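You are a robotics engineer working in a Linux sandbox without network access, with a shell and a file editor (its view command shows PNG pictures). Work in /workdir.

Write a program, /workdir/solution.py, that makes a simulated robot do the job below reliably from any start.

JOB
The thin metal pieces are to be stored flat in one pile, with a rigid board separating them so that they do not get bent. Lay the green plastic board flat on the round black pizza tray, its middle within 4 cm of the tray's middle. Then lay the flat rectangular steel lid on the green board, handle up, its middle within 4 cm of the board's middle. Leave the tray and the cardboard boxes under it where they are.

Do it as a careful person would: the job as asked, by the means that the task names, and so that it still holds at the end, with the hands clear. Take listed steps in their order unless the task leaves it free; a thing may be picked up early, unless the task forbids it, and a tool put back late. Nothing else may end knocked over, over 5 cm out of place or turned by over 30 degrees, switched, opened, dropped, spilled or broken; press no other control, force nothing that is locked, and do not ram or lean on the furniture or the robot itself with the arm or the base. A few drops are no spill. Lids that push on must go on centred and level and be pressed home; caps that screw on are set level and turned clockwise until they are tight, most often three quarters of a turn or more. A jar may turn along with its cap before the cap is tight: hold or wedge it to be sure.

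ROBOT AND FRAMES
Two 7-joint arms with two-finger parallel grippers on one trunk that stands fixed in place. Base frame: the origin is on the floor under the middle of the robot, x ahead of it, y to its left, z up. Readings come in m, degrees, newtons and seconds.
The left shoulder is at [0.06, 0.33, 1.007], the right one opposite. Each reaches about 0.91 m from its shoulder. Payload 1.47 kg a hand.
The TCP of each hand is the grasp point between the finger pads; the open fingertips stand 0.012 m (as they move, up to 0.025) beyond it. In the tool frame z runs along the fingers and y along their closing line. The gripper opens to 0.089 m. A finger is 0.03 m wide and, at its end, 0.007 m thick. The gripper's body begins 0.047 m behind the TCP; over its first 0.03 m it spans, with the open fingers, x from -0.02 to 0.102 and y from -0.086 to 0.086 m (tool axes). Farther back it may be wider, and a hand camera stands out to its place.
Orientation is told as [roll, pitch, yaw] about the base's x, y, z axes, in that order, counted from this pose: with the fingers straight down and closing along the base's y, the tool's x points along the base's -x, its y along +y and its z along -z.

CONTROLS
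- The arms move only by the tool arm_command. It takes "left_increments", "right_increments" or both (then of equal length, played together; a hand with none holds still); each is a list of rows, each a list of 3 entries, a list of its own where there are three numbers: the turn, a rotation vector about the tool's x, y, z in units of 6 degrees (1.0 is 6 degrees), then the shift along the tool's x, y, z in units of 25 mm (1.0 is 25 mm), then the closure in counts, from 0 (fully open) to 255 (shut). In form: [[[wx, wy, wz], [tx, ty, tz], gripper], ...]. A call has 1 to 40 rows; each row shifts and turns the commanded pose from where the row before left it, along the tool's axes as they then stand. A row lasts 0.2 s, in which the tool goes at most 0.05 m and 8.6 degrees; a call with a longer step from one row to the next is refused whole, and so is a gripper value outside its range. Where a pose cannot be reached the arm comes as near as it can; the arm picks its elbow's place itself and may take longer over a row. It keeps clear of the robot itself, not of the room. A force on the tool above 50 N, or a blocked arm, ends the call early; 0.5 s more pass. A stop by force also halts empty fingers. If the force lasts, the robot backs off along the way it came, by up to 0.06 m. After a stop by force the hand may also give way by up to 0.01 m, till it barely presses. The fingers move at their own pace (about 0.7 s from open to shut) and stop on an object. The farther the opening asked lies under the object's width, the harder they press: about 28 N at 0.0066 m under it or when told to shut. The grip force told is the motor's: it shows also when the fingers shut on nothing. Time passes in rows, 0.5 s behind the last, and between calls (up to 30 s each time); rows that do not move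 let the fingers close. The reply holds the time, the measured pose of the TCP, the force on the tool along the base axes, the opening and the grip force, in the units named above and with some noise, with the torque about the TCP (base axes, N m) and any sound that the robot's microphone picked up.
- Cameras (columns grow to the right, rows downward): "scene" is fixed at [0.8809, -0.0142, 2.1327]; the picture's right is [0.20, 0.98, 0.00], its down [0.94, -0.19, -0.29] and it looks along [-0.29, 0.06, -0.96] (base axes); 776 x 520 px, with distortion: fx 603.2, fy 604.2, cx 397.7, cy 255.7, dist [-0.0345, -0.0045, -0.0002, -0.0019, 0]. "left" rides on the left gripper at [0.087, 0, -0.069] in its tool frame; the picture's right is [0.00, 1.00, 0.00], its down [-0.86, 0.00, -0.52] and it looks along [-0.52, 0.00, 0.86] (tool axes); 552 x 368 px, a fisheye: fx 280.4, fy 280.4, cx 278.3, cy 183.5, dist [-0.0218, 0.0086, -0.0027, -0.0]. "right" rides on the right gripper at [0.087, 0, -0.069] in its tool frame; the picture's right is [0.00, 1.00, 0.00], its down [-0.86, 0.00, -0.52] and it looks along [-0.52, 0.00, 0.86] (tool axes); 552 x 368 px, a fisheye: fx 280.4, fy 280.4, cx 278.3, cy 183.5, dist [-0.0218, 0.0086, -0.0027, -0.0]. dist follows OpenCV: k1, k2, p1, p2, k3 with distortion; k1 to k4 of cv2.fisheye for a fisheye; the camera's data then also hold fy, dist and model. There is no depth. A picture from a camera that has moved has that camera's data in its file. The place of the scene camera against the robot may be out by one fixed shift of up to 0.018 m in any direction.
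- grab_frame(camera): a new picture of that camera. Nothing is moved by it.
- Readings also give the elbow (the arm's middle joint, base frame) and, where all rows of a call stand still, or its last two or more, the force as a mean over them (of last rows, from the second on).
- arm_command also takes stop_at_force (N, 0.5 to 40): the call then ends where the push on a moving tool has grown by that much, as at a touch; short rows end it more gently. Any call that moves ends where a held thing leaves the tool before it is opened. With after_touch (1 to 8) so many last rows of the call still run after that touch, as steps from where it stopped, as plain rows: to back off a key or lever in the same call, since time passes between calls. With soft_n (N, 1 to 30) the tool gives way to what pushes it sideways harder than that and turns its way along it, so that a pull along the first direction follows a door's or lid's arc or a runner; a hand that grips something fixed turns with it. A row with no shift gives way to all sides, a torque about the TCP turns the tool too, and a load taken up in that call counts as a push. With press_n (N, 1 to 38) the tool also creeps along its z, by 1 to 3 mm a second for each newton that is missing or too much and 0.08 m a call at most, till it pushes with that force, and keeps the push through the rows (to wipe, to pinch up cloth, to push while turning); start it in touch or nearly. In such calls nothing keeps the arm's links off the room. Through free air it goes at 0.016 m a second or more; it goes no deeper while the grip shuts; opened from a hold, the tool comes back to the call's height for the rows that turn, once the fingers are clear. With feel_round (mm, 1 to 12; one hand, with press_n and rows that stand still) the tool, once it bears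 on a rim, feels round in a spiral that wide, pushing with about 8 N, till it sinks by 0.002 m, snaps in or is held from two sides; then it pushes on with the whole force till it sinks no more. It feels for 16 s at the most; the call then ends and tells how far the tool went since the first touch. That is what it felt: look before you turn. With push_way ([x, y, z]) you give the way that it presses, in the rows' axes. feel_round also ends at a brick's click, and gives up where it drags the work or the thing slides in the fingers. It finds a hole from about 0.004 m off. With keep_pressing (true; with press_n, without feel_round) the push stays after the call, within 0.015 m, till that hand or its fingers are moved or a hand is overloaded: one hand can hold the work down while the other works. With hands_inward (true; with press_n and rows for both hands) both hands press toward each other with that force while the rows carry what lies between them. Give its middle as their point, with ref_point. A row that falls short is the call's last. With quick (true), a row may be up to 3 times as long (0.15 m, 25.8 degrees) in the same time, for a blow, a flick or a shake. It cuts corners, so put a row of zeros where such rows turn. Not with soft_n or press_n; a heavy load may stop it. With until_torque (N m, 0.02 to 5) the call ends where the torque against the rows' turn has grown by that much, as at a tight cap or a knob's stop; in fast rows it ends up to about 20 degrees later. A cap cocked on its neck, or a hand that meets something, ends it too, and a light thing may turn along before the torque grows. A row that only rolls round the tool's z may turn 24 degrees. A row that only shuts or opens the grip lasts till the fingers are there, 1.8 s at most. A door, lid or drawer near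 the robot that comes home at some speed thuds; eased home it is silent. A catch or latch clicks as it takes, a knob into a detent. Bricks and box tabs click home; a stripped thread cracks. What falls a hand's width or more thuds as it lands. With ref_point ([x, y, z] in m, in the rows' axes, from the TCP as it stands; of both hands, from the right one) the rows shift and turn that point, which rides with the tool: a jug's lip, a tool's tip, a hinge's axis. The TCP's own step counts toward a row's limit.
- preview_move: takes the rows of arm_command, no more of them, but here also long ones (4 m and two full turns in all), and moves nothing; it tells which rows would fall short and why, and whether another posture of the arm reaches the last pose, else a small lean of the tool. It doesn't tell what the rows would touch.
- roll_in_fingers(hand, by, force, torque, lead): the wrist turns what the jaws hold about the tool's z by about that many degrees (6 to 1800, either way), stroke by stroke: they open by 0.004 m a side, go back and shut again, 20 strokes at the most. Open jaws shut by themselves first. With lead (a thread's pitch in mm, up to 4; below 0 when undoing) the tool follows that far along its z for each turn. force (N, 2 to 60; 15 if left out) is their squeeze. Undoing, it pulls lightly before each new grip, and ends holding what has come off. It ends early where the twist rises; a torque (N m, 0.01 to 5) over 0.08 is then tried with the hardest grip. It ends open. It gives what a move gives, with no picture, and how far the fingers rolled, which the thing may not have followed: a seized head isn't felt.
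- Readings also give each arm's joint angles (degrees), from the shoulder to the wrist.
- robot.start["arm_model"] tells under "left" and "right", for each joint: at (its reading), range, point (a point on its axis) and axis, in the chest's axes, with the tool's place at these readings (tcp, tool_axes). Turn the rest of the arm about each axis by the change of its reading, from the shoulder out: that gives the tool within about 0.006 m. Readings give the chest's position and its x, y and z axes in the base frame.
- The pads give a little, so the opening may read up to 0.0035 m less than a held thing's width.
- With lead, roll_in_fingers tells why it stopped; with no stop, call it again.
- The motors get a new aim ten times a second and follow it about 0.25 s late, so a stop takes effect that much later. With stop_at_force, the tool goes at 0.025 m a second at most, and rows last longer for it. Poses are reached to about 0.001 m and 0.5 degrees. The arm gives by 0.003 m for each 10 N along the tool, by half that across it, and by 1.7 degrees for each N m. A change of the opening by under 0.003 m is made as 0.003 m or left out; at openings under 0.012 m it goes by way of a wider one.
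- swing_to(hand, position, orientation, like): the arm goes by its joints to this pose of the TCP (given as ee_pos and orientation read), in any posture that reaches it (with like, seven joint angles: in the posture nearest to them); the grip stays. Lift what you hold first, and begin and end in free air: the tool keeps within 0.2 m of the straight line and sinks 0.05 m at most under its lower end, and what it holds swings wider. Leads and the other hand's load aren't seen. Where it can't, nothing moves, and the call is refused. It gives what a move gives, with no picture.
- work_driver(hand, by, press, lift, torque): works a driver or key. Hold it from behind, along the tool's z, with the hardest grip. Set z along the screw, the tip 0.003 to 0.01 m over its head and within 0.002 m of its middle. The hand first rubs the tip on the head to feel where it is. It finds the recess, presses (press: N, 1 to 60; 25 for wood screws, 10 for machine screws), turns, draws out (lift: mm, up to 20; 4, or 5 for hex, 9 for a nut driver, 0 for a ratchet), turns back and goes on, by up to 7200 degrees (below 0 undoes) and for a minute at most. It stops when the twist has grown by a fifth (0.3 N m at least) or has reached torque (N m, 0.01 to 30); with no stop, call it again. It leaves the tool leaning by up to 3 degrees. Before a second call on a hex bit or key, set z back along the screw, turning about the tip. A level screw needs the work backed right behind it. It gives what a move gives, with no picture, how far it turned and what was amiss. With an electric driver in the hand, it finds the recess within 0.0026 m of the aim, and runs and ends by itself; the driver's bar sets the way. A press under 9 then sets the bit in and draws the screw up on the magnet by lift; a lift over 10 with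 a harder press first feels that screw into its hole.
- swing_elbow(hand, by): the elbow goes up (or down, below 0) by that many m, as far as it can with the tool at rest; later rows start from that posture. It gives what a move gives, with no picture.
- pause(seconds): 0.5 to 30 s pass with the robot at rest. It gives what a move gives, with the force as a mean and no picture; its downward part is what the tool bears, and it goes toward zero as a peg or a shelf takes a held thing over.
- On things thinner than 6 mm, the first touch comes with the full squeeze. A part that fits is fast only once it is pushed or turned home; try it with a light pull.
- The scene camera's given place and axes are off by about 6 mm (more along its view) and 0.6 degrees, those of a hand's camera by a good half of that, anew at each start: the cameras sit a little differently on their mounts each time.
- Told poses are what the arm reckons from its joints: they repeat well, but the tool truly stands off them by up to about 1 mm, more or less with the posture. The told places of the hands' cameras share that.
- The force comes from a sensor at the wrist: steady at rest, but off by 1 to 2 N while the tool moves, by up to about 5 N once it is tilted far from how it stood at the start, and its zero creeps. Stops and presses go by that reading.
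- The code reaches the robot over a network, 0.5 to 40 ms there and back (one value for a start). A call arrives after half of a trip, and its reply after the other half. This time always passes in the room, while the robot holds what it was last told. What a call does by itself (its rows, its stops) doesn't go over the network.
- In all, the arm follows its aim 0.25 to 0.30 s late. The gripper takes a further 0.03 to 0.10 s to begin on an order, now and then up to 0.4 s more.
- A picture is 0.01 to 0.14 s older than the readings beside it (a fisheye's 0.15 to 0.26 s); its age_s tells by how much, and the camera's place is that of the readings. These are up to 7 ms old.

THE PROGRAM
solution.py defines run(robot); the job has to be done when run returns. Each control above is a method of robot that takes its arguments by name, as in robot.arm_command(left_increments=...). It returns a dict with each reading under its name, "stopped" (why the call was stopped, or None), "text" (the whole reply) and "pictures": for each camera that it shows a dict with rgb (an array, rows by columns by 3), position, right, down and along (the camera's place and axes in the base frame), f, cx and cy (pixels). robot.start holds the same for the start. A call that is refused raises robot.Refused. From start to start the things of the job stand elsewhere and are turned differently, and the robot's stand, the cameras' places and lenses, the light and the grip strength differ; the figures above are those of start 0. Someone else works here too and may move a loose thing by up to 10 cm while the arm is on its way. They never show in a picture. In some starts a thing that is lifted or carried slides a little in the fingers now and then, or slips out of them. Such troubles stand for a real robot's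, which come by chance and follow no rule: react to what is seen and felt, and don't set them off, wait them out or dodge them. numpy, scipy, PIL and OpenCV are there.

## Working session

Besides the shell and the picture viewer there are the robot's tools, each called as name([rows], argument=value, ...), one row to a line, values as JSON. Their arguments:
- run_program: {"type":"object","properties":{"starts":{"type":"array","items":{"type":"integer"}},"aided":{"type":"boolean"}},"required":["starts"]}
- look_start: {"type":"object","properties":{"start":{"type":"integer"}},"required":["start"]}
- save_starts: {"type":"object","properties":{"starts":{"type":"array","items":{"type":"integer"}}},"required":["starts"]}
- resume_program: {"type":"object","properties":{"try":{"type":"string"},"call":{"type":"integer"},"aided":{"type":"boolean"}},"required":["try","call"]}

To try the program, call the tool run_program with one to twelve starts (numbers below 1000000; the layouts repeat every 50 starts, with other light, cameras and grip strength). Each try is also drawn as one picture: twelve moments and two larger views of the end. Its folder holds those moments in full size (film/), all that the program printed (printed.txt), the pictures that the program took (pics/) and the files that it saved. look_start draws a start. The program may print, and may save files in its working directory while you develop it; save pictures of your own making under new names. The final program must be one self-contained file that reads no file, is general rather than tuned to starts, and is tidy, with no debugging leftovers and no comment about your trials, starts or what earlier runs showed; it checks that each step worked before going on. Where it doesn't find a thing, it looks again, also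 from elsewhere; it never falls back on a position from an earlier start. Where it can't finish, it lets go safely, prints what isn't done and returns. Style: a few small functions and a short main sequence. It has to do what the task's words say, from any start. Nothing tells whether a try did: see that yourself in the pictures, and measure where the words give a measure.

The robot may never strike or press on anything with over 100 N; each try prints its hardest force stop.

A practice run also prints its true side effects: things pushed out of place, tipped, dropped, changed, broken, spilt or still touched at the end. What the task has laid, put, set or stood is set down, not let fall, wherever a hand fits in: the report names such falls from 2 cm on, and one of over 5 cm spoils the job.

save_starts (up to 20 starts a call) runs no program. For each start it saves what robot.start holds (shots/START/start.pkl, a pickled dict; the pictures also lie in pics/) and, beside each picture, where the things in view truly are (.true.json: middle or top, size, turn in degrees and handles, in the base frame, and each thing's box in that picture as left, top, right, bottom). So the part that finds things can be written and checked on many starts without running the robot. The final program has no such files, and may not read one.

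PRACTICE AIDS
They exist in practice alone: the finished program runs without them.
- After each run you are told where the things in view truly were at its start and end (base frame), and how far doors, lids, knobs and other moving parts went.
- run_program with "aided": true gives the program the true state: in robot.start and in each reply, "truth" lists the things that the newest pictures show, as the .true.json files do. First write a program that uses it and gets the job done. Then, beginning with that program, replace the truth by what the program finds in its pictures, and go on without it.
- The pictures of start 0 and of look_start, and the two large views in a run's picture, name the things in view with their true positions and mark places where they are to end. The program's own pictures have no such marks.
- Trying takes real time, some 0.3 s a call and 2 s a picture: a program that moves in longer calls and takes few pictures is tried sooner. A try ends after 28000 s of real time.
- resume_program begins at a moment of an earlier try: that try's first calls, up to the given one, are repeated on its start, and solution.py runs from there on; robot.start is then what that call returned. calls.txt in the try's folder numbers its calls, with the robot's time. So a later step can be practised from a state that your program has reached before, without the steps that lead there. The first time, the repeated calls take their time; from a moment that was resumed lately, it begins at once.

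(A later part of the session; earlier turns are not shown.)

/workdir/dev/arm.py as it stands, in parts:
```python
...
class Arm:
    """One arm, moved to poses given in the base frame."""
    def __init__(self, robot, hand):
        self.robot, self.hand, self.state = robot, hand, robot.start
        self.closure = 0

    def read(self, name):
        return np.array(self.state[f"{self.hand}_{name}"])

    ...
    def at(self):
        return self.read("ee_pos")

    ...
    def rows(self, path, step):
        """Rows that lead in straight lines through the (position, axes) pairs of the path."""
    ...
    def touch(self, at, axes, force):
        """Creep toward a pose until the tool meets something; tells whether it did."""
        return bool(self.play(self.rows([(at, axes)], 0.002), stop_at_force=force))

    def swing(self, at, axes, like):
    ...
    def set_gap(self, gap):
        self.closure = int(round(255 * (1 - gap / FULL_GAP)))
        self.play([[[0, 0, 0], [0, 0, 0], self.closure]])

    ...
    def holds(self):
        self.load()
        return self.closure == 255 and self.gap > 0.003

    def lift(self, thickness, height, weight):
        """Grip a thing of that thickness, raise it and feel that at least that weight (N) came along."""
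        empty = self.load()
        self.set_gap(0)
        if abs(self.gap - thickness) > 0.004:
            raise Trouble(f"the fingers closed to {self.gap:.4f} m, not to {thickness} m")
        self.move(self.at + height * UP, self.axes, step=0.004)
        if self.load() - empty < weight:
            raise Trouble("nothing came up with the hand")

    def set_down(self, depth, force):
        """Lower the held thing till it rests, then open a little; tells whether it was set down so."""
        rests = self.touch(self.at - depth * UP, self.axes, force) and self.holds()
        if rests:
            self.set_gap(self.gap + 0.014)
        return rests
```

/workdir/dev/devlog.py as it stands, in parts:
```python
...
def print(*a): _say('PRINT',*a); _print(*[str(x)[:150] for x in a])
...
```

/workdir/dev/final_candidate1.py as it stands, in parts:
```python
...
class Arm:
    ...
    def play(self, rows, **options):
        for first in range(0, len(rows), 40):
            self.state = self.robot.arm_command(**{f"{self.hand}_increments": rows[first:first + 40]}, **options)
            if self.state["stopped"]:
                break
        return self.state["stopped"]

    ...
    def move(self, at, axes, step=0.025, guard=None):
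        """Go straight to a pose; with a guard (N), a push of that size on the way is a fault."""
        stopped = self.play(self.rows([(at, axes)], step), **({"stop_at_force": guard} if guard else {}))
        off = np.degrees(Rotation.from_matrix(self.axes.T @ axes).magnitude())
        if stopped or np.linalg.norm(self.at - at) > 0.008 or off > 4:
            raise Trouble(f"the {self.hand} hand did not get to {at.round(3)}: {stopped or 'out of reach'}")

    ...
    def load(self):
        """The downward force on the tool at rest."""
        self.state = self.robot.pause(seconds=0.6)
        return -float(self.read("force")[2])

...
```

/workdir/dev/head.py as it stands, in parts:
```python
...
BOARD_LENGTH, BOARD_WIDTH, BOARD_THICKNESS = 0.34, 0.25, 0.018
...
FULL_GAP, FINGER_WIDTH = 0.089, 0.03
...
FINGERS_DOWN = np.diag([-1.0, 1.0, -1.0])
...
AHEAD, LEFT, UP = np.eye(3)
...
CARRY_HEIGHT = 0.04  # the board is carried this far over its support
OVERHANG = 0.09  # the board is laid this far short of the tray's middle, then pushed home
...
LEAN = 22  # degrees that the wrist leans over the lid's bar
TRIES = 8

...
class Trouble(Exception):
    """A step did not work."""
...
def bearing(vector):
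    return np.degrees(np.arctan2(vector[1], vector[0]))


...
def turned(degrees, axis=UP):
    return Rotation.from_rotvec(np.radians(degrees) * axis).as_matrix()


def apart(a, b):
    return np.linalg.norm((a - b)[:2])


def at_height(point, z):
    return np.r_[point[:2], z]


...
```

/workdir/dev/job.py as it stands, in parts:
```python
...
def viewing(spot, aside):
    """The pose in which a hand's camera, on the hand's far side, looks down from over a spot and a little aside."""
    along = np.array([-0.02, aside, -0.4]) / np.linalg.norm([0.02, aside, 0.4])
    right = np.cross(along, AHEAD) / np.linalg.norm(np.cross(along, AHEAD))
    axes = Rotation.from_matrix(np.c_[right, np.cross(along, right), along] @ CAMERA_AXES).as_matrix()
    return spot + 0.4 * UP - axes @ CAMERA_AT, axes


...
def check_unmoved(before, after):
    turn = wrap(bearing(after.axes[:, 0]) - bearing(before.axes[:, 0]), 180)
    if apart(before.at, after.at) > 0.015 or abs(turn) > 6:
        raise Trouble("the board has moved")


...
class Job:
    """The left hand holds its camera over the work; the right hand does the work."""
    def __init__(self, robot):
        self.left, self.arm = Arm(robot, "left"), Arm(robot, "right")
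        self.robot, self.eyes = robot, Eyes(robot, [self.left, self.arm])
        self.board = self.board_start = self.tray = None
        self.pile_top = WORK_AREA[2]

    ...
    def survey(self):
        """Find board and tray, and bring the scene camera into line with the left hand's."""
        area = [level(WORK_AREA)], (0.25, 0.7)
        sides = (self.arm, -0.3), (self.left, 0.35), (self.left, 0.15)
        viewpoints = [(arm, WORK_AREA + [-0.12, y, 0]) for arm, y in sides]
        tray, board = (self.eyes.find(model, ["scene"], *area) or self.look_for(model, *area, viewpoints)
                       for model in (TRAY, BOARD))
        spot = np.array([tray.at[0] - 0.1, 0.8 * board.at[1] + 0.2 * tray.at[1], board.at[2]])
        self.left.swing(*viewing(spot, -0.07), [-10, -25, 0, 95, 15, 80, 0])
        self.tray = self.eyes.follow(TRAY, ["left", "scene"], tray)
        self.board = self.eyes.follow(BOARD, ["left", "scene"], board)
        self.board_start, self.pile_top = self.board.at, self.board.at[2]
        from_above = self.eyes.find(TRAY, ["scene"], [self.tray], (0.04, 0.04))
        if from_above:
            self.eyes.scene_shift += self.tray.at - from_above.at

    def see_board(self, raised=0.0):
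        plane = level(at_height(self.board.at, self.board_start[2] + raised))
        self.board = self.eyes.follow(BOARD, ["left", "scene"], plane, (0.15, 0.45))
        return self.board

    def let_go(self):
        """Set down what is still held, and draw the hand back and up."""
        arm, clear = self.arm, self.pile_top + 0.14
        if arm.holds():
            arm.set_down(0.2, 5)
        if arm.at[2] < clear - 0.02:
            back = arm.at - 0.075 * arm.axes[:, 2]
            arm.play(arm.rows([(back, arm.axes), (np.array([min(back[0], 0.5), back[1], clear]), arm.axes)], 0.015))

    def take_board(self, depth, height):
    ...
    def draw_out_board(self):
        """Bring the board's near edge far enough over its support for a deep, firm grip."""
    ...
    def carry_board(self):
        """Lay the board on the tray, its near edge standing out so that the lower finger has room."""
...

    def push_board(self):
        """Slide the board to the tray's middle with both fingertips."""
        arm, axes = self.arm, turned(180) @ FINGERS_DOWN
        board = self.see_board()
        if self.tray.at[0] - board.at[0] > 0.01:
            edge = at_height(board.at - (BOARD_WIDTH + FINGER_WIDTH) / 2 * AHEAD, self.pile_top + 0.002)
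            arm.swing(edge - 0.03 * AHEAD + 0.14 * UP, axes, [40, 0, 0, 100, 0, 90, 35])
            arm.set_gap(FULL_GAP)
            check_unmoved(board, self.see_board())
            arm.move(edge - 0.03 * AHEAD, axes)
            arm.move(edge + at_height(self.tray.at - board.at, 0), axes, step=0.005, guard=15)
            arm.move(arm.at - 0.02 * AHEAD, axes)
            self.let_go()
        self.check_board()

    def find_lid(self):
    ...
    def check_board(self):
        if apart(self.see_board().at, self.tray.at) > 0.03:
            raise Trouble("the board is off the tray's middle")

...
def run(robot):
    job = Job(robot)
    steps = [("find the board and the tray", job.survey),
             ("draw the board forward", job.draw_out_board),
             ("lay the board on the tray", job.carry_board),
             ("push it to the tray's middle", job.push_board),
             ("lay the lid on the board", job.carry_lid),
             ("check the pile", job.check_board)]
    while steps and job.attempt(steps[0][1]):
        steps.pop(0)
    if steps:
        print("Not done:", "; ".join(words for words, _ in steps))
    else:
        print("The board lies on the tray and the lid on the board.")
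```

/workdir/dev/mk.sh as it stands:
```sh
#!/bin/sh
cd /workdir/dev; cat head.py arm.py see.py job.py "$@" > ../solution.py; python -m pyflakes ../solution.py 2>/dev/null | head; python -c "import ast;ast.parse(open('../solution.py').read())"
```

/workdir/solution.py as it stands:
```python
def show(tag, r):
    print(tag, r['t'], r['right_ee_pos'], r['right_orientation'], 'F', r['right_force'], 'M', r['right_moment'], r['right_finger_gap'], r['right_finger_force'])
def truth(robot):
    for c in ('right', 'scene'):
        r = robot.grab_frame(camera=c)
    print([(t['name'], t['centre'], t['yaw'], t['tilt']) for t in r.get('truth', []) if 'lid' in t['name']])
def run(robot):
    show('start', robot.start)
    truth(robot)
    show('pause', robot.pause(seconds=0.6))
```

resume_program(try="023_start31", call=80, aided=true)

```text
start 31: the program ran to its end; ended at 135 s after 3 calls; force stops 0; side effects: bain lid1 is still touched; picture: runs/025_start31/film.png
truly, at the start (base frame, m): prep board middle [0.631, 0.297, 0.989], turned 91.0 degrees; pizza tray middle [0.67, -0.06, 0.969], turned 90.0 degrees; pan lid middle [0.586, -0.419, 0.898], turned -11.0 degrees; pizza box middle [0.67, -0.06, 0.94], turned 90.0 degrees; pizza box middle [0.67, -0.06, 0.9], turned 90.0 degrees; label scale tare button middle [0.686, 0.69, 0.944], slid to -0.0 (shut 0.0, open 0.002)
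truly, at the end (base frame, m): prep board middle [0.674, -0.055, 0.986], turned 90.0 degrees; pizza tray middle [0.672, -0.06, 0.969], turned 90.0 degrees; pan lid middle [0.593, -0.42, 0.898], turned -12.0 degrees; garnish drawer middle [0.613, -0.5, 0.734], slid to 0.0 (shut 0.0, open 0.32); water urn tap lever middle [0.815, -0.37, 1.053], turned to 0.0 degrees (shut 0.0, open 60.0); water urn heat dial middle [0.862, -0.31, 0.931], turned to 180.0 degrees (shut 180.0, open 0.0); mug middle [0.63, -0.72, 0.927], turned 120.0 degrees; pizza box middle [0.671, -0.06, 0.94], turned 90.0 degrees; pizza box middle [0.67, -0.06, 0.9], turned 90.0 degrees; water urn middle [0.945, -0.37, 1.075], turned -90.0 degrees; small steel pan middle [0.638, 0.3, 0.93], turned 90.0 degrees; teaspoon middle [0.8, -0.8, 0.887], turned 90.0 degrees
truly, parts that move: label scale tare button slides from 0 (shut) to 2 (open) mm: -0 at the start, -0 to -0 on the way, -0 at the end; label printer print button slides from 0 (shut) to 4 (open) mm: -0 at the start, -0 to -0 on the way, -0 at the end; cup drawer slides from 0 (shut) to 320 (open) mm: 0 at the start, 0 to 0 on the way, 0 at the end; label printer roll cover turns from 0 (shut) to 100 (open) degrees: 0 at the start, 0 to 0 on the way, 0 at the end; ramekin drawer slides from 0 (shut) to 320 (open) mm: 0 at the start, 0 to 0 on the way, 0 at the end; water urn tap lever turns from 0 (shut) to 60 (open) degrees: 0 at the start, 0 to 0 on the way, 0 at the end; water urn heat dial turns from 180 (shut) to 0 (open) degrees: 180 at the start, 180 to 180 on the way, 180 at the end; garnish drawer slides from 0 (shut) to 320 (open) mm: 0 at the start, 0 to 0 on the way, 0 at the end
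start 133.7 [0.5862, -0.4155, 0.9314] [-22.0, 0.0, 78.1] F [0.1, 0.2, -0.2] M [0.02, -0.03, 0.04] 0.0079 22.3
[('pan lid', [0.593, -0.42, 0.898], -12.0, 1)]
pause 135.0 [0.5861, -0.4155, 0.9314] [-22.0, 0.0, 78.1] F [-0.4, 0.1, 0.0] M [0.08, -0.05, 0.05] 0.0079 21.9
```

resume_program(try="023_start31", call=77, aided=true)

```text
start 31: the program ran to its end; ended at 132 s after 3 calls; force stops 0; side effects: bain lid1 is still touched; picture: runs/026_start31/film.png
truly, at the start (base frame, m): prep board middle [0.631, 0.297, 0.989], turned 91.0 degrees; pizza tray middle [0.67, -0.06, 0.969], turned 90.0 degrees; pan lid middle [0.586, -0.419, 0.898], turned -11.0 degrees; pizza box middle [0.67, -0.06, 0.94], turned 90.0 degrees; pizza box middle [0.67, -0.06, 0.9], turned 90.0 degrees; label scale tare button middle [0.686, 0.69, 0.944], slid to -0.0 (shut 0.0, open 0.002)
truly, at the end (base frame, m): prep board middle [0.674, -0.055, 0.986], turned 90.0 degrees; pizza tray middle [0.672, -0.06, 0.969], turned 90.0 degrees; pan lid middle [0.586, -0.419, 0.898], turned -11.0 degrees; garnish drawer middle [0.613, -0.5, 0.734], slid to 0.0 (shut 0.0, open 0.32); water urn tap lever middle [0.815, -0.37, 1.053], turned to 0.0 degrees (shut 0.0, open 60.0); water urn heat dial middle [0.862, -0.31, 0.931], turned to 180.0 degrees (shut 180.0, open 0.0); mug middle [0.63, -0.72, 0.927], turned 120.0 degrees; pizza box middle [0.67, -0.06, 0.9], turned 90.0 degrees; pizza box middle [0.671, -0.06, 0.94], turned 90.0 degrees; water urn middle [0.945, -0.37, 1.075], turned -90.0 degrees; teaspoon middle [0.8, -0.8, 0.887], turned 90.0 degrees; small steel pan middle [0.638, 0.3, 0.93], turned 90.0 degrees
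truly, parts that move: label scale tare button slides from 0 (shut) to 2 (open) mm: -0 at the start, -0 to -0 on the way, -0 at the end; label printer print button slides from 0 (shut) to 4 (open) mm: -0 at the start, -0 to -0 on the way, -0 at the end; cup drawer slides from 0 (shut) to 320 (open) mm: 0 at the start, 0 to 0 on the way, 0 at the end; label printer roll cover turns from 0 (shut) to 100 (open) degrees: 0 at the start, 0 to 0 on the way, 0 at the end; ramekin drawer slides from 0 (shut) to 320 (open) mm: 0 at the start, 0 to 0 on the way, 0 at the end; water urn tap lever turns from 0 (shut) to 60 (open) degrees: 0 at the start, 0 to 0 on the way, 0 at the end; water urn heat dial turns from 180 (shut) to 0 (open) degrees: 180 at the start, 180 to 180 on the way, 180 at the end; garnish drawer slides from 0 (shut) to 320 (open) mm: 0 at the start, 0 to 0 on the way, 0 at the end
start 130.3 [0.5864, -0.4155, 0.9155] [-22.0, 0.0, 78.1] F [-0.4, -0.1, 0.2] M [0.04, -0.04, 0.02] 0.0245 0.1
[('pan lid', [0.586, -0.419, 0.898], -11.0, 1)]
pause 131.5 [0.5864, -0.4155, 0.9155] [-22.0, 0.0, 78.1] F [-0.4, -0.2, 0.1] M [0.03, -0.03, 0.02] 0.0245 0.0
```

```bash
cd /workdir/dev; ./mk.sh; cat drop.py; echo ------; cat far.py; echo -----; sed -n 1,62p ../runs/024_start31/log.txt | sed 's/ q \[[^]]*\]//' | cut -c1-170
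```

```text
# dev: let the lid go on the way, once, at a y offset from the board picked by the start
_take=Job.take_lid; _n=[0]
def _t(self,lid):
    r=_take(self,lid); _n[0]+=1
    if _n[0]==1:
        dy=_DROP[int(self.robot.start['right_ee_pos'][0]*1e4)%len(_DROP)]
        self.arm.move(*r[0],step=.012); self.arm.move(*r[1],step=.012)
        f=float(np.clip((self.board.at[1]+dy-r[1][0][1])/(r[2][0][1]-r[1][0][1]),0,1))
        R=r[1][1]@Rotation.from_rotvec(f*Rotation.from_matrix(r[1][1].T@r[2][1]).as_rotvec()).as_matrix()
        self.arm.move(r[1][0]+f*(r[2][0]-r[1][0]),R,step=.012); self.arm.set_gap(.04); self.arm.load()
        raise Trouble(f'dev drop at {dy}')
    return r
Job.take_lid=_t
_DROP=[-.29,-.25,-.22,-.19,-.15]
------

# dev: first put the lid far back with the tilted grip, then let the program fetch it
_take=Job.take_lid; _n=[0]; _reach=Arm.reaches; _k=[0]
def _r(self,path):
    _k[0]+=1
    return _k[0]>2 and _reach(self,path)
Arm.reaches=_r
def _t(self,lid):
    r=_take(self,lid); _n[0]+=1
    if _n[0]==1:
        a=self.arm
        a.move(at_height(self.tray.at+[-.06,-.47,0],a.at[2]),a.axes,step=.012,guard=4)
        a.move(at_height(self.tray.at+[.04,-.48,0],a.at[2]),a.axes,step=.012,guard=4)
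        raise Trouble('dev far')
    return r
Job.take_lid=_t
-----
      see#0 scene tray 1.00 [0.649, -0.071, 0.993] yaw -0 tilt 0 err [-21, -11, 15] 0.0 true [0.67, -0.06, 0.969] tilt 0
      see#1 scene board 0.99 [0.615, 0.285, 1.012] yaw -90 tilt 0 err [-16, -12, 14] -0.9 true [0.631, 0.297, 0.989] tilt 0
   swing 3.8 l [0.5047, 0.1956, 1.3111] F [0.0, 0.2, 0.1] M [-0.03, 0.02, -0.01] gap 0.0889 0.0  
      see#2 left tray 0.82 [0.674, -0.054, 0.981] yaw -1 tilt 0 err [4, 6, 3] 0.0 true [0.67, -0.06, 0.969] tilt 0
      see#3 left board 1.00 [0.634, 0.303, 1.003] yaw -89 tilt 0 err [3, 6, 5] -0.1 true [0.631, 0.297, 0.989] tilt 0
      see#4 scene tray 1.00 [0.648, -0.071, 0.993] yaw -1 tilt 0 err [-22, -11, 15] 0.0 true [0.67, -0.06, 0.969] tilt 0
      see#5 left board 1.00 [0.634, 0.303, 1.003] yaw -89 tilt 0 err [3, 6, 5] -0.1 true [0.631, 0.297, 0.989] tilt 0
      see#6 left board 1.00 [0.634, 0.302, 1.003] yaw -89 tilt 0 err [3, 5, 5] -0.1 true [0.631, 0.297, 0.989] tilt 0
   swing 9.0 r [0.4652, 0.162, 1.1135] F [-0.1, -0.4, 0.4] M [0.0, 0.07, 0.07] gap 0.0889 0.0  
   arm_c 10.0 r [0.4655, 0.1617, 1.1138] F [-0.2, -0.4, 0.4] M [0.0, 0.08, 0.06] gap 0.0698 0.1  
      see#7 left board 1.00 [0.634, 0.303, 1.003] yaw -89 tilt 0 err [3, 6, 5] -0.1 true [0.631, 0.297, 0.989] tilt 0
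   arm_c 11.8 r [0.4653, 0.1608, 0.9954] F [-0.4, -0.3, 0.2] M [0.01, 0.06, 0.03] gap 0.0698 0.0  
   arm_c 17.8 r [0.5245, 0.2804, 0.993] F [0.0, -0.2, 0.2] M [0.01, 0.06, 0.03] gap 0.0698 0.0  
      see#8 left board 0.97 [0.634, 0.302, 1.004] yaw -89 tilt 0 err [3, 5, 6] -0.2 true [0.631, 0.297, 0.989] tilt 0
   arm_c 22.3 r [0.525, 0.2803, 0.9639] F [0.7, -0.3, 2.0] M [0.01, 0.13, 0.05] gap 0.0698 0.6 stopped in row 19 (right hand): the force on the tool changed by as much as
   arm_c 23.5 r [0.5242, 0.2807, 0.9887] F [0.4, -0.4, 0.2] M [0.0, 0.04, 0.08] gap 0.0698 0.0  
   pause 24.6 r [0.5242, 0.2809, 0.989] F [0.3, -0.5, 0.2] M [0.0, 0.05, 0.09] gap 0.0698 0.0  
   arm_c 26.0 r [0.5239, 0.2809, 0.99] F [-0.3, -0.8, 2.9] M [0.08, 0.06, 0.1] gap 0.018 22.1  
   arm_c 27.4 r [0.5234, 0.2808, 0.9986] F [0.0, -0.7, -7.4] M [-0.02, 0.75, -0.04] gap 0.018 21.8  
   pause 28.5 r [0.5242, 0.2807, 1.0] F [0.0, -0.4, -8.4] M [-0.1, 0.94, 0.09] gap 0.018 22.0  
   arm_c 30.0 r [0.4966, 0.281, 0.9993] F [-0.2, -0.4, -8.6] M [-0.14, 1.01, 0.06] gap 0.018 21.5  
   arm_c 32.3 r [0.4959, 0.2817, 0.9899] F [-0.2, 0.1, -3.3] M [0.06, 0.61, 0.09] gap 0.018 21.6 stopped in row 9 (right hand): the force on the tool changed by as much a
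   pause 33.4 r [0.496, 0.2817, 0.9899] F [-0.2, -0.3, -3.9] M [0.29, 0.35, 0.06] gap 0.018 21.9  
   arm_c 34.8 r [0.4961, 0.2818, 0.9905] F [0.3, -0.3, 0.2] M [0.01, 0.06, 0.06] gap 0.0317 0.2  
   pause 36.0 r [0.4957, 0.2818, 0.9898] F [0.2, -0.4, 0.3] M [0.0, 0.07, 0.07] gap 0.0317 0.0  
   arm_c 39.7 r [0.4245, 0.2668, 1.1406] F [-0.1, -0.5, -0.1] M [0.01, 0.03, 0.09] gap 0.0317 0.1  
      see#9 left board 1.00 [0.606, 0.303, 1.003] yaw -89 tilt 0 err [4, 5, 5] 0.2 true [0.602, 0.298, 0.989] tilt 0
      see#10 left board 1.00 [0.606, 0.303, 1.003] yaw -89 tilt 0 err [4, 5, 5] 0.1 true [0.602, 0.298, 0.989] tilt 0
   swing 42.3 r [0.4371, 0.1617, 1.114] F [0.0, -0.5, 0.3] M [0.0, 0.06, 0.07] gap 0.0317 0.1  
   arm_c 44.3 r [0.4372, 0.1615, 1.114] F [-0.1, -0.5, 0.2] M [0.0, 0.05, 0.08] gap 0.0698 0.0  
      see#11 left board 1.00 [0.606, 0.303, 1.003] yaw -89 tilt 0 err [4, 5, 5] 0.1 true [0.602, 0.298, 0.989] tilt 0
   arm_c 46.1 r [0.4369, 0.1616, 0.9928] F [0.0, -0.2, 0.2] M [0.0, 0.06, 0.05] gap 0.0695 0.1  
   arm_c 52.4 r [0.5111, 0.2825, 0.9932] F [-0.1, -0.2, 0.0] M [0.01, 0.02, 0.04] gap 0.0695 0.1  
      see#12 left board 1.00 [0.606, 0.303, 1.003] yaw -89 tilt 0 err [4, 5, 5] 0.2 true [0.602, 0.298, 0.989] tilt 0
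   arm_c 57.0 r [0.5105, 0.285, 0.9642] F [-0.5, -0.7, 0.7] M [-0.01, 0.04, 0.09] gap 0.0698 0.8 stopped in row 19 (right hand): the force on the tool changed by as much 
   arm_c 58.2 r [0.5109, 0.2833, 0.9896] F [-0.1, -0.8, -0.1] M [0.02, 0.0, 0.12] gap 0.0695 0.1  
   pause 59.3 r [0.5106, 0.2835, 0.9896] F [-0.1, -0.7, -0.1] M [0.01, 0.01, 0.11] gap 0.0698 0.1  
   arm_c 60.5 r [0.5106, 0.2836, 0.9901] F [-0.4, -0.7, 1.6] M [0.05, 0.14, 0.05] gap 0.018 22.2  
   arm_c 64.1 r [0.5118, 0.2832, 1.0299] F [-0.1, -0.6, -8.9] M [-0.11, 0.82, 0.09] gap 0.018 21.5  
   pause 65.2 r [0.5112, 0.2834, 1.0291] F [-0.2, -0.5, -8.8] M [-0.11, 0.85, 0.08] gap 0.018 21.7  
      see#13 left tray 0.83 [0.675, -0.054, 0.981] yaw -0 tilt 0 err [5, 6, 3] 0.0 true [0.67, -0.06, 0.969] tilt 0
      see#14 left board 0.99 [0.606, 0.304, 1.04] yaw -89 tilt 0 err [3, 6, 5] 0.4 true [0.603, 0.298, 1.026] tilt 1
   arm_c 72.1 r [0.4881, -0.0717, 1.0299] F [0.0, -0.3, -8.5] M [-0.09, 0.87, 0.11] gap 0.018 21.7  
      see#15 left board 0.99 [0.586, -0.058, 1.036] yaw 90 tilt 0 err [6, 2, -1] 0.6 true [0.58, -0.06, 1.028] tilt 1
   arm_c 73.1 r [0.4871, -0.0689, 1.0293] F [0.0, -0.9, -8.5] M [-0.12, 0.9, 0.06] gap 0.018 22.1  
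   arm_c 78.9 r [0.4869, -0.0686, 0.9866] F [0.2, -0.4, -3.6] M [0.02, 0.36, 0.03] gap 0.018 21.5 stopped in row 26 (right hand): the force on the tool changed by as much
   pause 80.0 r [0.4869, -0.0686, 0.9867] F [-0.1, -0.2, -4.2] M [0.01, 0.12, 0.06] gap 0.018 21.5  
   arm_c 82.2 r [0.4866, -0.0684, 0.9861] F [0.1, -0.5, -0.1] M [0.02, 0.01, 0.09] gap 0.0317 0.1  
   pause 83.3 r [0.4867, -0.0682, 0.9854] F [0.0, -0.3, -0.1] M [0.01, 0.01, 0.05] gap 0.0317 0.0  
   arm_c 87.1 r [0.4121, -0.0807, 1.1351] F [-0.1, -0.6, -0.1] M [0.02, 0.01, 0.1] gap 0.0317 0.1  
      see#16 left board 0.98 [0.585, -0.052, 0.996] yaw -90 tilt 0 err [6, 4, 1] 0.1 true [0.579, -0.056, 0.986] tilt 0
      see#17 left board 0.98 [0.585, -0.052, 0.996] yaw -90 tilt 0 err [6, 4, 1] 0.0 true [0.579, -0.056, 0.986] tilt 0
   swing 90.6 r [0.4149, -0.0525, 1.1369] F [-0.2, 0.3, 0.5] M [-0.05, -0.02, 0.0] gap 0.0317 0.0  
   arm_c 91.7 r [0.4147, -0.0526, 1.1373] F [-0.1, -0.1, -0.2] M [0.02, -0.01, 0.0] gap 0.0889 0.1  
      see#18 left board 0.98 [0.585, -0.052, 0.996] yaw -90 tilt 0 err [6, 4, 1] 0.0 true [0.579, -0.056, 0.986] tilt 0
   arm_c 93.7 r [0.4151, -0.0517, 0.9965] F [-0.1, 0.0, 0.0] M [0.01, -0.02, 0.01] gap 0.0889 0.1  
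   arm_c 99.1 r [0.5343, -0.0545, 0.9967] F [-3.8, 0.0, 0.4] M [0.01, -0.06, -0.02] gap 0.0889 0.1  
   arm_c 99.9 r [0.5148, -0.0543, 0.9958] F [-0.4, -0.5, -0.3] M [0.07, -0.05, 0.01] gap 0.0889 0.0  
   pause 101.0 r [0.5148, -0.054, 0.9961] F [-0.2, -0.6, 0.0] M [0.1, -0.03, 0.01] gap 0.0889 0.1  
   arm_c 103.8 r [0.5006, -0.0534, 1.1351] F [-0.6, -0.2, -0.6] M [0.04, -0.08, 0.0] gap 0.0889 0.1  
      see#19 left board 0.97 [0.679, -0.054, 0.997] yaw 90 tilt 0 err [5, 4, 2] -0.1 true [0.674, -0.058, 0.986] tilt 0
      see#20 left board 0.98 [0.679, -0.054, 0.997] yaw 90 tilt 0 err [5, 4, 2] -0.0 true [0.674, -0.058, 0.986] tilt 0
```

```bash
cd /workdir/dev; cat > dropb.py <<'E'


# dev: lose the board once on the way to the tray
_takeb=Job.take_board; _nb=[0]
def _tb(self,depth,height):
    _takeb(self,depth,height)
    if height==CARRY_HEIGHT:
        _nb[0]+=1
        if _nb[0]==1:
            f=_FR[int(self.robot.start['right_ee_pos'][0]*1e4)%len(_FR)]
            a=self.arm; goal=self.tray.at-OVERHANG*AHEAD
            a.move(a.at+f*at_height(goal-self.board.at,0),a.axes,step=.012)
            a.closure=int(255*(1-.023/FULL_GAP))
            a.play([[[0,0,0],[0,0,0],a.closure]]*2+[[[0,0,0],[0,0,-1.],a.closure]]*2)
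            a.load()
            raise Trouble(f'dev board drop at {f}')
Job.take_board=_tb
_FR=[.15,.25,.35,.45,.55,.7]
E
./mk.sh dropb.py devlog.py
```

```text
(no output)
```

run_program(starts=[100,101,103,104,105,107], aided=true)

```text
start 100: the program ran to its end; ended at 92 s after 69 calls; force stops 0; side effects: board green on the floor; board green was dropped, not set down; board green doesn't lie flat; picture: runs/027_start100/film.png
truly, at the start (base frame, m): prep board middle [0.68, 0.347, 0.989], turned 91.0 degrees; pizza tray middle [0.72, -0.01, 0.969], turned 90.0 degrees; pan lid middle [0.658, -0.373, 0.898], turned 25.0 degrees
truly, at the end (base frame, m): prep board middle [0.34, -0.029, 0.037], turned -118.0 degrees; pizza tray middle [0.72, -0.01, 0.969], turned 90.0 degrees; pan lid middle [0.658, -0.373, 0.898], turned 25.0 degrees; small steel pan middle [0.687, 0.349, 0.93], turned 90.0 degrees
truly, parts that move: cup drawer slides from 0 (shut) to 320 (open) mm: 0 at the start, 0 to 0 on the way, 0 at the end; label printer roll cover turns from 0 (shut) to 100 (open) degrees: 0 at the start, 0 to 0 on the way, 0 at the end; label printer print button slides from 0 (shut) to 4 (open) mm: -0 at the start, -0 to -0 on the way, -0 at the end
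Trouble: dev board drop at 0.25
Trouble: the board has moved
Trouble: the board is not to be seen where it should be
Trouble: the board is not to be seen where it should be
Trouble: the board is not to be seen where it should be
Trouble: the board is not to be seen where it should be
Trouble: the board is not to be seen where it should be
Trouble: the board is not to be seen where it should be
Not done: lay the board on the tray; push it to the tray's middle; lay the lid on the board; check the pile

start 101: the program ran to its end; ended at 96 s after 70 calls; force stops 0; side effects: board green on the floor; board green was dropped, not set down; picture: runs/027_start101/film.png
truly, at the start (base frame, m): prep board middle [0.681, 0.347, 0.989], turned 91.0 degrees; pizza tray middle [0.72, -0.01, 0.969], turned 90.0 degrees; pan lid middle [0.727, -0.386, 0.898], turned 9.0 degrees; pizza box middle [0.72, -0.01, 0.94], turned 90.0 degrees
truly, at the end (base frame, m): prep board middle [0.459, -0.317, 0.009], turned -96.0 degrees; pizza tray middle [0.72, -0.01, 0.969], turned 90.0 degrees; pan lid middle [0.727, -0.386, 0.898], turned 9.0 degrees; small steel pan middle [0.688, 0.35, 0.93], turned 90.0 degrees
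truly, parts that move: cup drawer slides from 0 (shut) to 320 (open) mm: 0 at the start, 0 to 0 on the way, 0 at the end; label printer roll cover turns from 0 (shut) to 100 (open) degrees: 0 at the start, 0 to 0 on the way, 0 at the end; label printer print button slides from 0 (shut) to 4 (open) mm: -0 at the start, -0 to -0 on the way, -0 at the end
Trouble: dev board drop at 0.55
Trouble: the board is not to be seen where it should be
Trouble: the board is not to be seen where it should be
Trouble: the board is not to be seen where it should be
Trouble: the board is not to be seen where it should be
Trouble: the board is not to be seen where it should be
Trouble: the board is not to be seen where it should be
Trouble: the board is not to be seen where it should be
Not done: lay the board on the tray; push it to the tray's middle; lay the lid on the board; check the pile

start 103: the program ran to its end; ended at 92 s after 71 calls; force stops 0; side effects: board green on the floor; board green was dropped, not set down; prep board was let fall 102 cm into its place; picture: runs/027_start103/film.png
truly, at the start (base frame, m): prep board middle [0.681, 0.247, 0.989], turned 91.0 degrees; pizza tray middle [0.72, -0.11, 0.969], turned 90.0 degrees; pan lid middle [0.658, -0.378, 0.898], turned 89.0 degrees
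truly, at the end (base frame, m): prep board middle [0.344, 0.025, 0.009], turned 101.0 degrees; pizza tray middle [0.72, -0.11, 0.969], turned 90.0 degrees; pan lid middle [0.658, -0.378, 0.898], turned 89.0 degrees; small steel pan middle [0.688, 0.25, 0.93], turned 90.0 degrees
truly, parts that move: label printer print button slides from 0 (shut) to 4 (open) mm: -0 at the start, -0 to -0 on the way, -0 at the end; cup drawer slides from 0 (shut) to 320 (open) mm: 0 at the start, 0 to 0 on the way, 0 at the end; label printer roll cover turns from 0 (shut) to 100 (open) degrees: 0 at the start, 0 to 0 on the way, 0 at the end; label scale tare button slides from 0 (shut) to 2 (open) mm: -0 at the start, -0 to -0 on the way, -0 at the end; ramekin drawer slides from 0 (shut) to 320 (open) mm: 0 at the start, 0 to 0 on the way, 0 at the end
Trouble: dev board drop at 0.7
Trouble: the right arm's swing was stopped: stopped (right hand): the held thing left the tool; the commanded pose is now the measured one
Trouble: the board is not to be seen where it should be
Trouble: the board is not to be seen where it should be
Trouble: the board is not to be seen where it should be
Trouble: the board is not to be seen where it should be
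Trouble: the board is not to be seen where it should be
Trouble: the board is not to be seen where it should be
Not done: lay the board on the tray; push it to the tray's middle; lay the lid on the board; check the pile

start 104: the program ran to its end; ended at 84 s after 69 calls; force stops 0; side effects: board green is still touched; board green doesn't lie flat; picture: runs/027_start104/film.png
truly, at the start (base frame, m): prep board middle [0.581, 0.297, 0.989], turned 91.0 degrees; pizza tray middle [0.62, -0.06, 0.969], turned 90.0 degrees; pan lid middle [0.613, -0.417, 0.898], turned 11.0 degrees; pizza box middle [0.62, -0.06, 0.94], turned 90.0 degrees; pizza box middle [0.62, -0.06, 0.9], turned 90.0 degrees
truly, at the end (base frame, m): prep board middle [0.389, 0.14, 1.116], turned 89.0 degrees; pizza tray middle [0.62, -0.06, 0.969], turned 90.0 degrees; pan lid middle [0.613, -0.417, 0.898], turned 11.0 degrees; small steel pan middle [0.588, 0.3, 0.93], turned 90.0 degrees; pizza box middle [0.62, -0.06, 0.94], turned 90.0 degrees; pizza box middle [0.62, -0.06, 0.9], turned 90.0 degrees
truly, parts that move: label printer print button slides from 0 (shut) to 4 (open) mm: -0 at the start, -0 to -0 on the way, -0 at the end; cup drawer slides from 0 (shut) to 320 (open) mm: 0 at the start, 0 to 0 on the way, 0 at the end; label printer roll cover turns from 0 (shut) to 100 (open) degrees: 0 at the start, 0 to 0 on the way, 0 at the end; label scale tare button slides from 0 (shut) to 2 (open) mm: -0 at the start, -0 to -0 on the way, -0 at the end; ramekin drawer slides from 0 (shut) to 320 (open) mm: 0 at the start, 0 to 0 on the way, 0 at the end
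Trouble: dev board drop at 0.35
Trouble: the right arm's swing was stopped: stopped (right hand): the held thing left the tool; the commanded pose is now the measured one
Trouble: the right arm cannot swing to [0.21  0.03  1.104]: it found no way there; nothing moved
Trouble: the right arm cannot swing to [0.209 0.03  1.104]: it found no way there; nothing moved
Trouble: the right arm cannot swing to [0.209 0.03  1.103]: it found no way there; nothing moved
Trouble: the right arm cannot swing to [0.168 0.07  1.076]: it found no way there; nothing moved
Trouble: the right arm cannot swing to [0.168 0.07  1.077]: it found no way there; nothing moved
Trouble: the right arm cannot swing to [0.209 0.03  1.103]: it found no way there; nothing moved
Not done: lay the board on the tray; push it to the tray's middle; lay the lid on the board; check the pile

start 105: the program ran to its end; ended at 95 s after 70 calls; force stops 0; side effects: board green on the floor; board green was dropped, not set down; picture: runs/027_start105/film.png
truly, at the start (base frame, m): prep board middle [0.631, 0.347, 0.989], turned 91.0 degrees; pizza tray middle [0.67, -0.01, 0.969], turned 90.0 degrees; pan lid middle [0.572, -0.378, 0.898], turned -9.0 degrees
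truly, at the end (base frame, m): prep board middle [-0.047, -0.382, 0.009], turned -24.0 degrees; pizza tray middle [0.67, -0.01, 0.969], turned 90.0 degrees; pan lid middle [0.572, -0.378, 0.898], turned -9.0 degrees; small steel pan middle [0.638, 0.35, 0.93], turned 90.0 degrees
truly, parts that move: cup drawer slides from 0 (shut) to 320 (open) mm: 0 at the start, 0 to 0 on the way, 0 at the end; label printer print button slides from 0 (shut) to 4 (open) mm: -0 at the start, -0 to -0 on the way, -0 at the end; label printer roll cover turns from 0 (shut) to 100 (open) degrees: 0 at the start, 0 to 0 on the way, 0 at the end
Trouble: dev board drop at 0.7
Trouble: the board is not to be seen where it should be
Trouble: the board is not to be seen where it should be
Trouble: the board is not to be seen where it should be
Trouble: the board is not to be seen where it should be
Trouble: the board is not to be seen where it should be
Trouble: the board is not to be seen where it should be
Trouble: the board is not to be seen where it should be
Not done: lay the board on the tray; push it to the tray's middle; lay the lid on the board; check the pile

start 107: the program ran to its end; ended at 93 s after 70 calls; force stops 0; side effects: board green is still touched; board green was dropped, not set down; board green doesn't lie flat; picture: runs/027_start107/film.png
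truly, at the start (base frame, m): prep board middle [0.631, 0.297, 0.989], turned 91.0 degrees; pizza tray middle [0.67, -0.06, 0.969], turned 90.0 degrees; pan lid middle [0.669, -0.422, 0.898], turned -6.0 degrees; label scale tare button middle [0.686, 0.69, 0.944], slid to -0.0 (shut 0.0, open 0.002); pizza box middle [0.67, -0.06, 0.94], turned 90.0 degrees
truly, at the end (base frame, m): prep board middle [0.092, 0.11, 0.16], turned 140.0 degrees; pizza tray middle [0.67, -0.06, 0.969], turned 90.0 degrees; pan lid middle [0.669, -0.422, 0.898], turned -6.0 degrees; small steel pan middle [0.638, 0.3, 0.93], turned 90.0 degrees
truly, parts that move: label scale tare button slides from 0 (shut) to 2 (open) mm: -0 at the start, -0 to -0 on the way, -0 at the end; label printer print button slides from 0 (shut) to 4 (open) mm: -0 at the start, -0 to -0 on the way, -0 at the end; cup drawer slides from 0 (shut) to 320 (open) mm: 0 at the start, 0 to 0 on the way, 0 at the end; label printer roll cover turns from 0 (shut) to 100 (open) degrees: 0 at the start, 0 to 0 on the way, 0 at the end; ramekin drawer slides from 0 (shut) to 320 (open) mm: 0 at the start, 0 to 0 on the way, 0 at the end
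Trouble: dev board drop at 0.7
Trouble: the board is not to be seen where it should be
Trouble: the board is not to be seen where it should be
Trouble: the board is not to be seen where it should be
Trouble: the board is not to be seen where it should be
Trouble: the board is not to be seen where it should be
Trouble: the board is not to be seen where it should be
Trouble: the board is not to be seen where it should be
Not done: lay the board on the tray; push it to the tray's middle; lay the lid on the board; check the pile
```

```bash
cd /workdir/dev; cp job.py job_v2.py; cp arm.py arm_v2.py; python - <<'E'
def sub(path, *pairs):
    s=open(path).read()
    for old,new in pairs:
        assert s.count(old)==1,(path,old)
        s=s.replace(old,new)
    open(path,'w').write(s)

sub('head.py',("TRIES = 8","TRIES = 12"))
sub('arm.py',
("        self.closure = 0\n","        self.closure, self.empty = 0, 0.0\n"),
('''        self.load()
        return self.closure == 255 and self.gap > 0.003
''','''        if self.closure < 255:
            return False
        self.load()
        return self.gap > 0.003
'''),
("        empty = self.load()\n","        self.empty = self.load()\n"),
("        if self.load() - empty < weight:","        if self.load() - self.empty < weight:"),
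('''        """Lower the held thing till it rests, then open a little; tells whether it was set down so."""
        rests = self.touch(self.at - depth * UP, self.axes, force) and self.holds()
        if rests:
            self.set_gap(self.gap + 0.014)
        return rests
''','''        """Lower the held thing till it rests, open a little and sink clear of it; tells whether that worked."""
        lowest = self.at - depth * UP
        if not (self.touch(lowest, self.axes, force) and self.holds()):
            return False
        self.set_gap(self.gap + 0.014)
        while self.load() - self.empty > 2.5 and self.at[2] > lowest[2]:
            self.move(self.at - 0.005 * UP, self.axes)
        return True
'''))
sub('job.py',
("self.board = self.board_start = self.tray = None","self.board = self.board_start = self.tray = self.lookout = None"),
('''        self.left.swing(*viewing(spot, -0.07), [-10, -25, 0, 95, 15, 80, 0])
''','''        self.lookout = *viewing(spot, -0.07), [-10, -25, 0, 95, 15, 80, 0]
        self.left.swing(*self.lookout)
'''),
('''        """Set down what is still held, and draw the hand back and up."""
        arm, clear = self.arm, self.pile_top + 0.14
        if arm.holds():
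            arm.set_down(0.2, 5)
        if arm.at[2] < clear - 0.02:
            back = arm.at - 0.075 * arm.axes[:, 2]
            arm.play(arm.rows([(back, arm.axes), (np.array([min(back[0], 0.5), back[1], clear]), arm.axes)], 0.015))
''','''        """Set down what is still held, and draw the hands back and up."""
        if self.arm.holds():
            self.arm.set_down(0.2, 5)
        clear = self.pile_top + 0.14
        for arm in (self.arm, self.left):
            if arm.at[2] < clear - 0.02:
                back = arm.at - 0.075 * arm.axes[:, 2]
                arm.play(arm.rows([(back, arm.axes), (np.array([min(back[0], 0.5), back[1], clear]), arm.axes)], 0.015))
'''),
('''    def push_board(self):
        """Slide the board to the tray's middle with both fingertips."""
        arm, axes = self.arm, turned(180) @ FINGERS_DOWN
        board = self.see_board()
        if self.tray.at[0] - board.at[0] > 0.01:
            edge = at_height(board.at - (BOARD_WIDTH + FINGER_WIDTH) / 2 * AHEAD, self.pile_top + 0.002)
            arm.swing(edge - 0.03 * AHEAD + 0.14 * UP, axes, [40, 0, 0, 100, 0, 90, 35])
            arm.set_gap(FULL_GAP)
            check_unmoved(board, self.see_board())
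            arm.move(edge - 0.03 * AHEAD, axes)
            arm.move(edge + at_height(self.tray.at - board.at, 0), axes, step=0.005, guard=15)
            arm.move(arm.at - 0.02 * AHEAD, axes)
            self.let_go()
        self.check_board()
''','''    def lay_board(self):
        """Bring the board onto the tray; if it has slipped onto it on the way, it only needs pushing."""
        if apart(self.see_board().at, self.tray.at) > 0.24:
            self.draw_out_board()
            self.carry_board()

    def push(self, arm, way, length, like):
        """With both fingertips, slide the board along a way, in which it has that length, to the tray's middle."""
        board, axes = self.board, turned(bearing(-way)) @ FINGERS_DOWN
        edge = at_height(board.at - (length + FINGER_WIDTH) / 2 * way, self.pile_top + 0.002)
        arm.swing(edge - 0.03 * way + 0.14 * UP, axes, like)
        arm.set_gap(FULL_GAP)
        check_unmoved(board, self.see_board())
        arm.move(edge - 0.03 * way, axes)
        arm.move(edge + (self.tray.at - board.at) @ way * way, axes, step=0.005, guard=15)
        arm.move(arm.at - 0.02 * way, axes)
        self.let_go()

    def centre_board(self):
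        if self.see_board().at[1] - self.tray.at[1] > 0.015:
            self.push(self.left, -LEFT, BOARD_LENGTH, [0, 0, 0, 100, 0, 90, 90])
            self.left.swing(*self.lookout)
        if self.tray.at[0] - self.see_board().at[0] > 0.01:
            self.push(self.arm, AHEAD, BOARD_WIDTH, [40, 0, 0, 100, 0, 90, 35])
        self.check_board()
'''),
('''             ("draw the board forward", job.draw_out_board),
             ("lay the board on the tray", job.carry_board),
             ("push it to the tray's middle", job.push_board),
''','''             ("lay the board on the tray", job.lay_board),
             ("push it to the tray's middle", job.centre_board),
'''))
E
cat > dropb.py <<'E'


# dev: lose the board once on the way to the tray, or stop its lowering in the air
_takeb=Job.take_board; _nb=[0]; _touch=Arm.touch
def _tb(self,depth,height):
    _takeb(self,depth,height)
    if height==CARRY_HEIGHT:
        _nb[0]+=1
        if _nb[0]==1:
            f=_FR[int(self.robot.start['right_ee_pos'][0]*1e4)%len(_FR)]
            print('dev case',f)
            if f is None:
                def once(s,at,axes,force):
                    Arm.touch=_touch; s.move(s.at-.006*UP,axes); return True
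                Arm.touch=once; return
            a=self.arm; goal=self.tray.at-OVERHANG*AHEAD
            a.move(a.at+f*at_height(goal-self.board.at,0)+.025*AHEAD,turned(_YAW[int(f*100)%3])@a.axes,step=.012)
            a.closure=int(255*(1-.035/FULL_GAP))
            a.play([[[0,0,0],[0,-.9,0],a.closure]]*2)
            a.load(); a.move(a.at-.065*a.axes[:,2],a.axes); a.set_gap(0)
            raise Trouble(f'dev board drop at {f}')
Job.take_board=_tb
_FR=[.15,.25,.35,.45,None,.7]; _YAW=[0,8,-8]
E
./mk.sh dropb.py devlog.py; awk 'length>120{print FILENAME": "FNR": "length}' head.py arm.py see.py job.py
```

```text
(no output)
```

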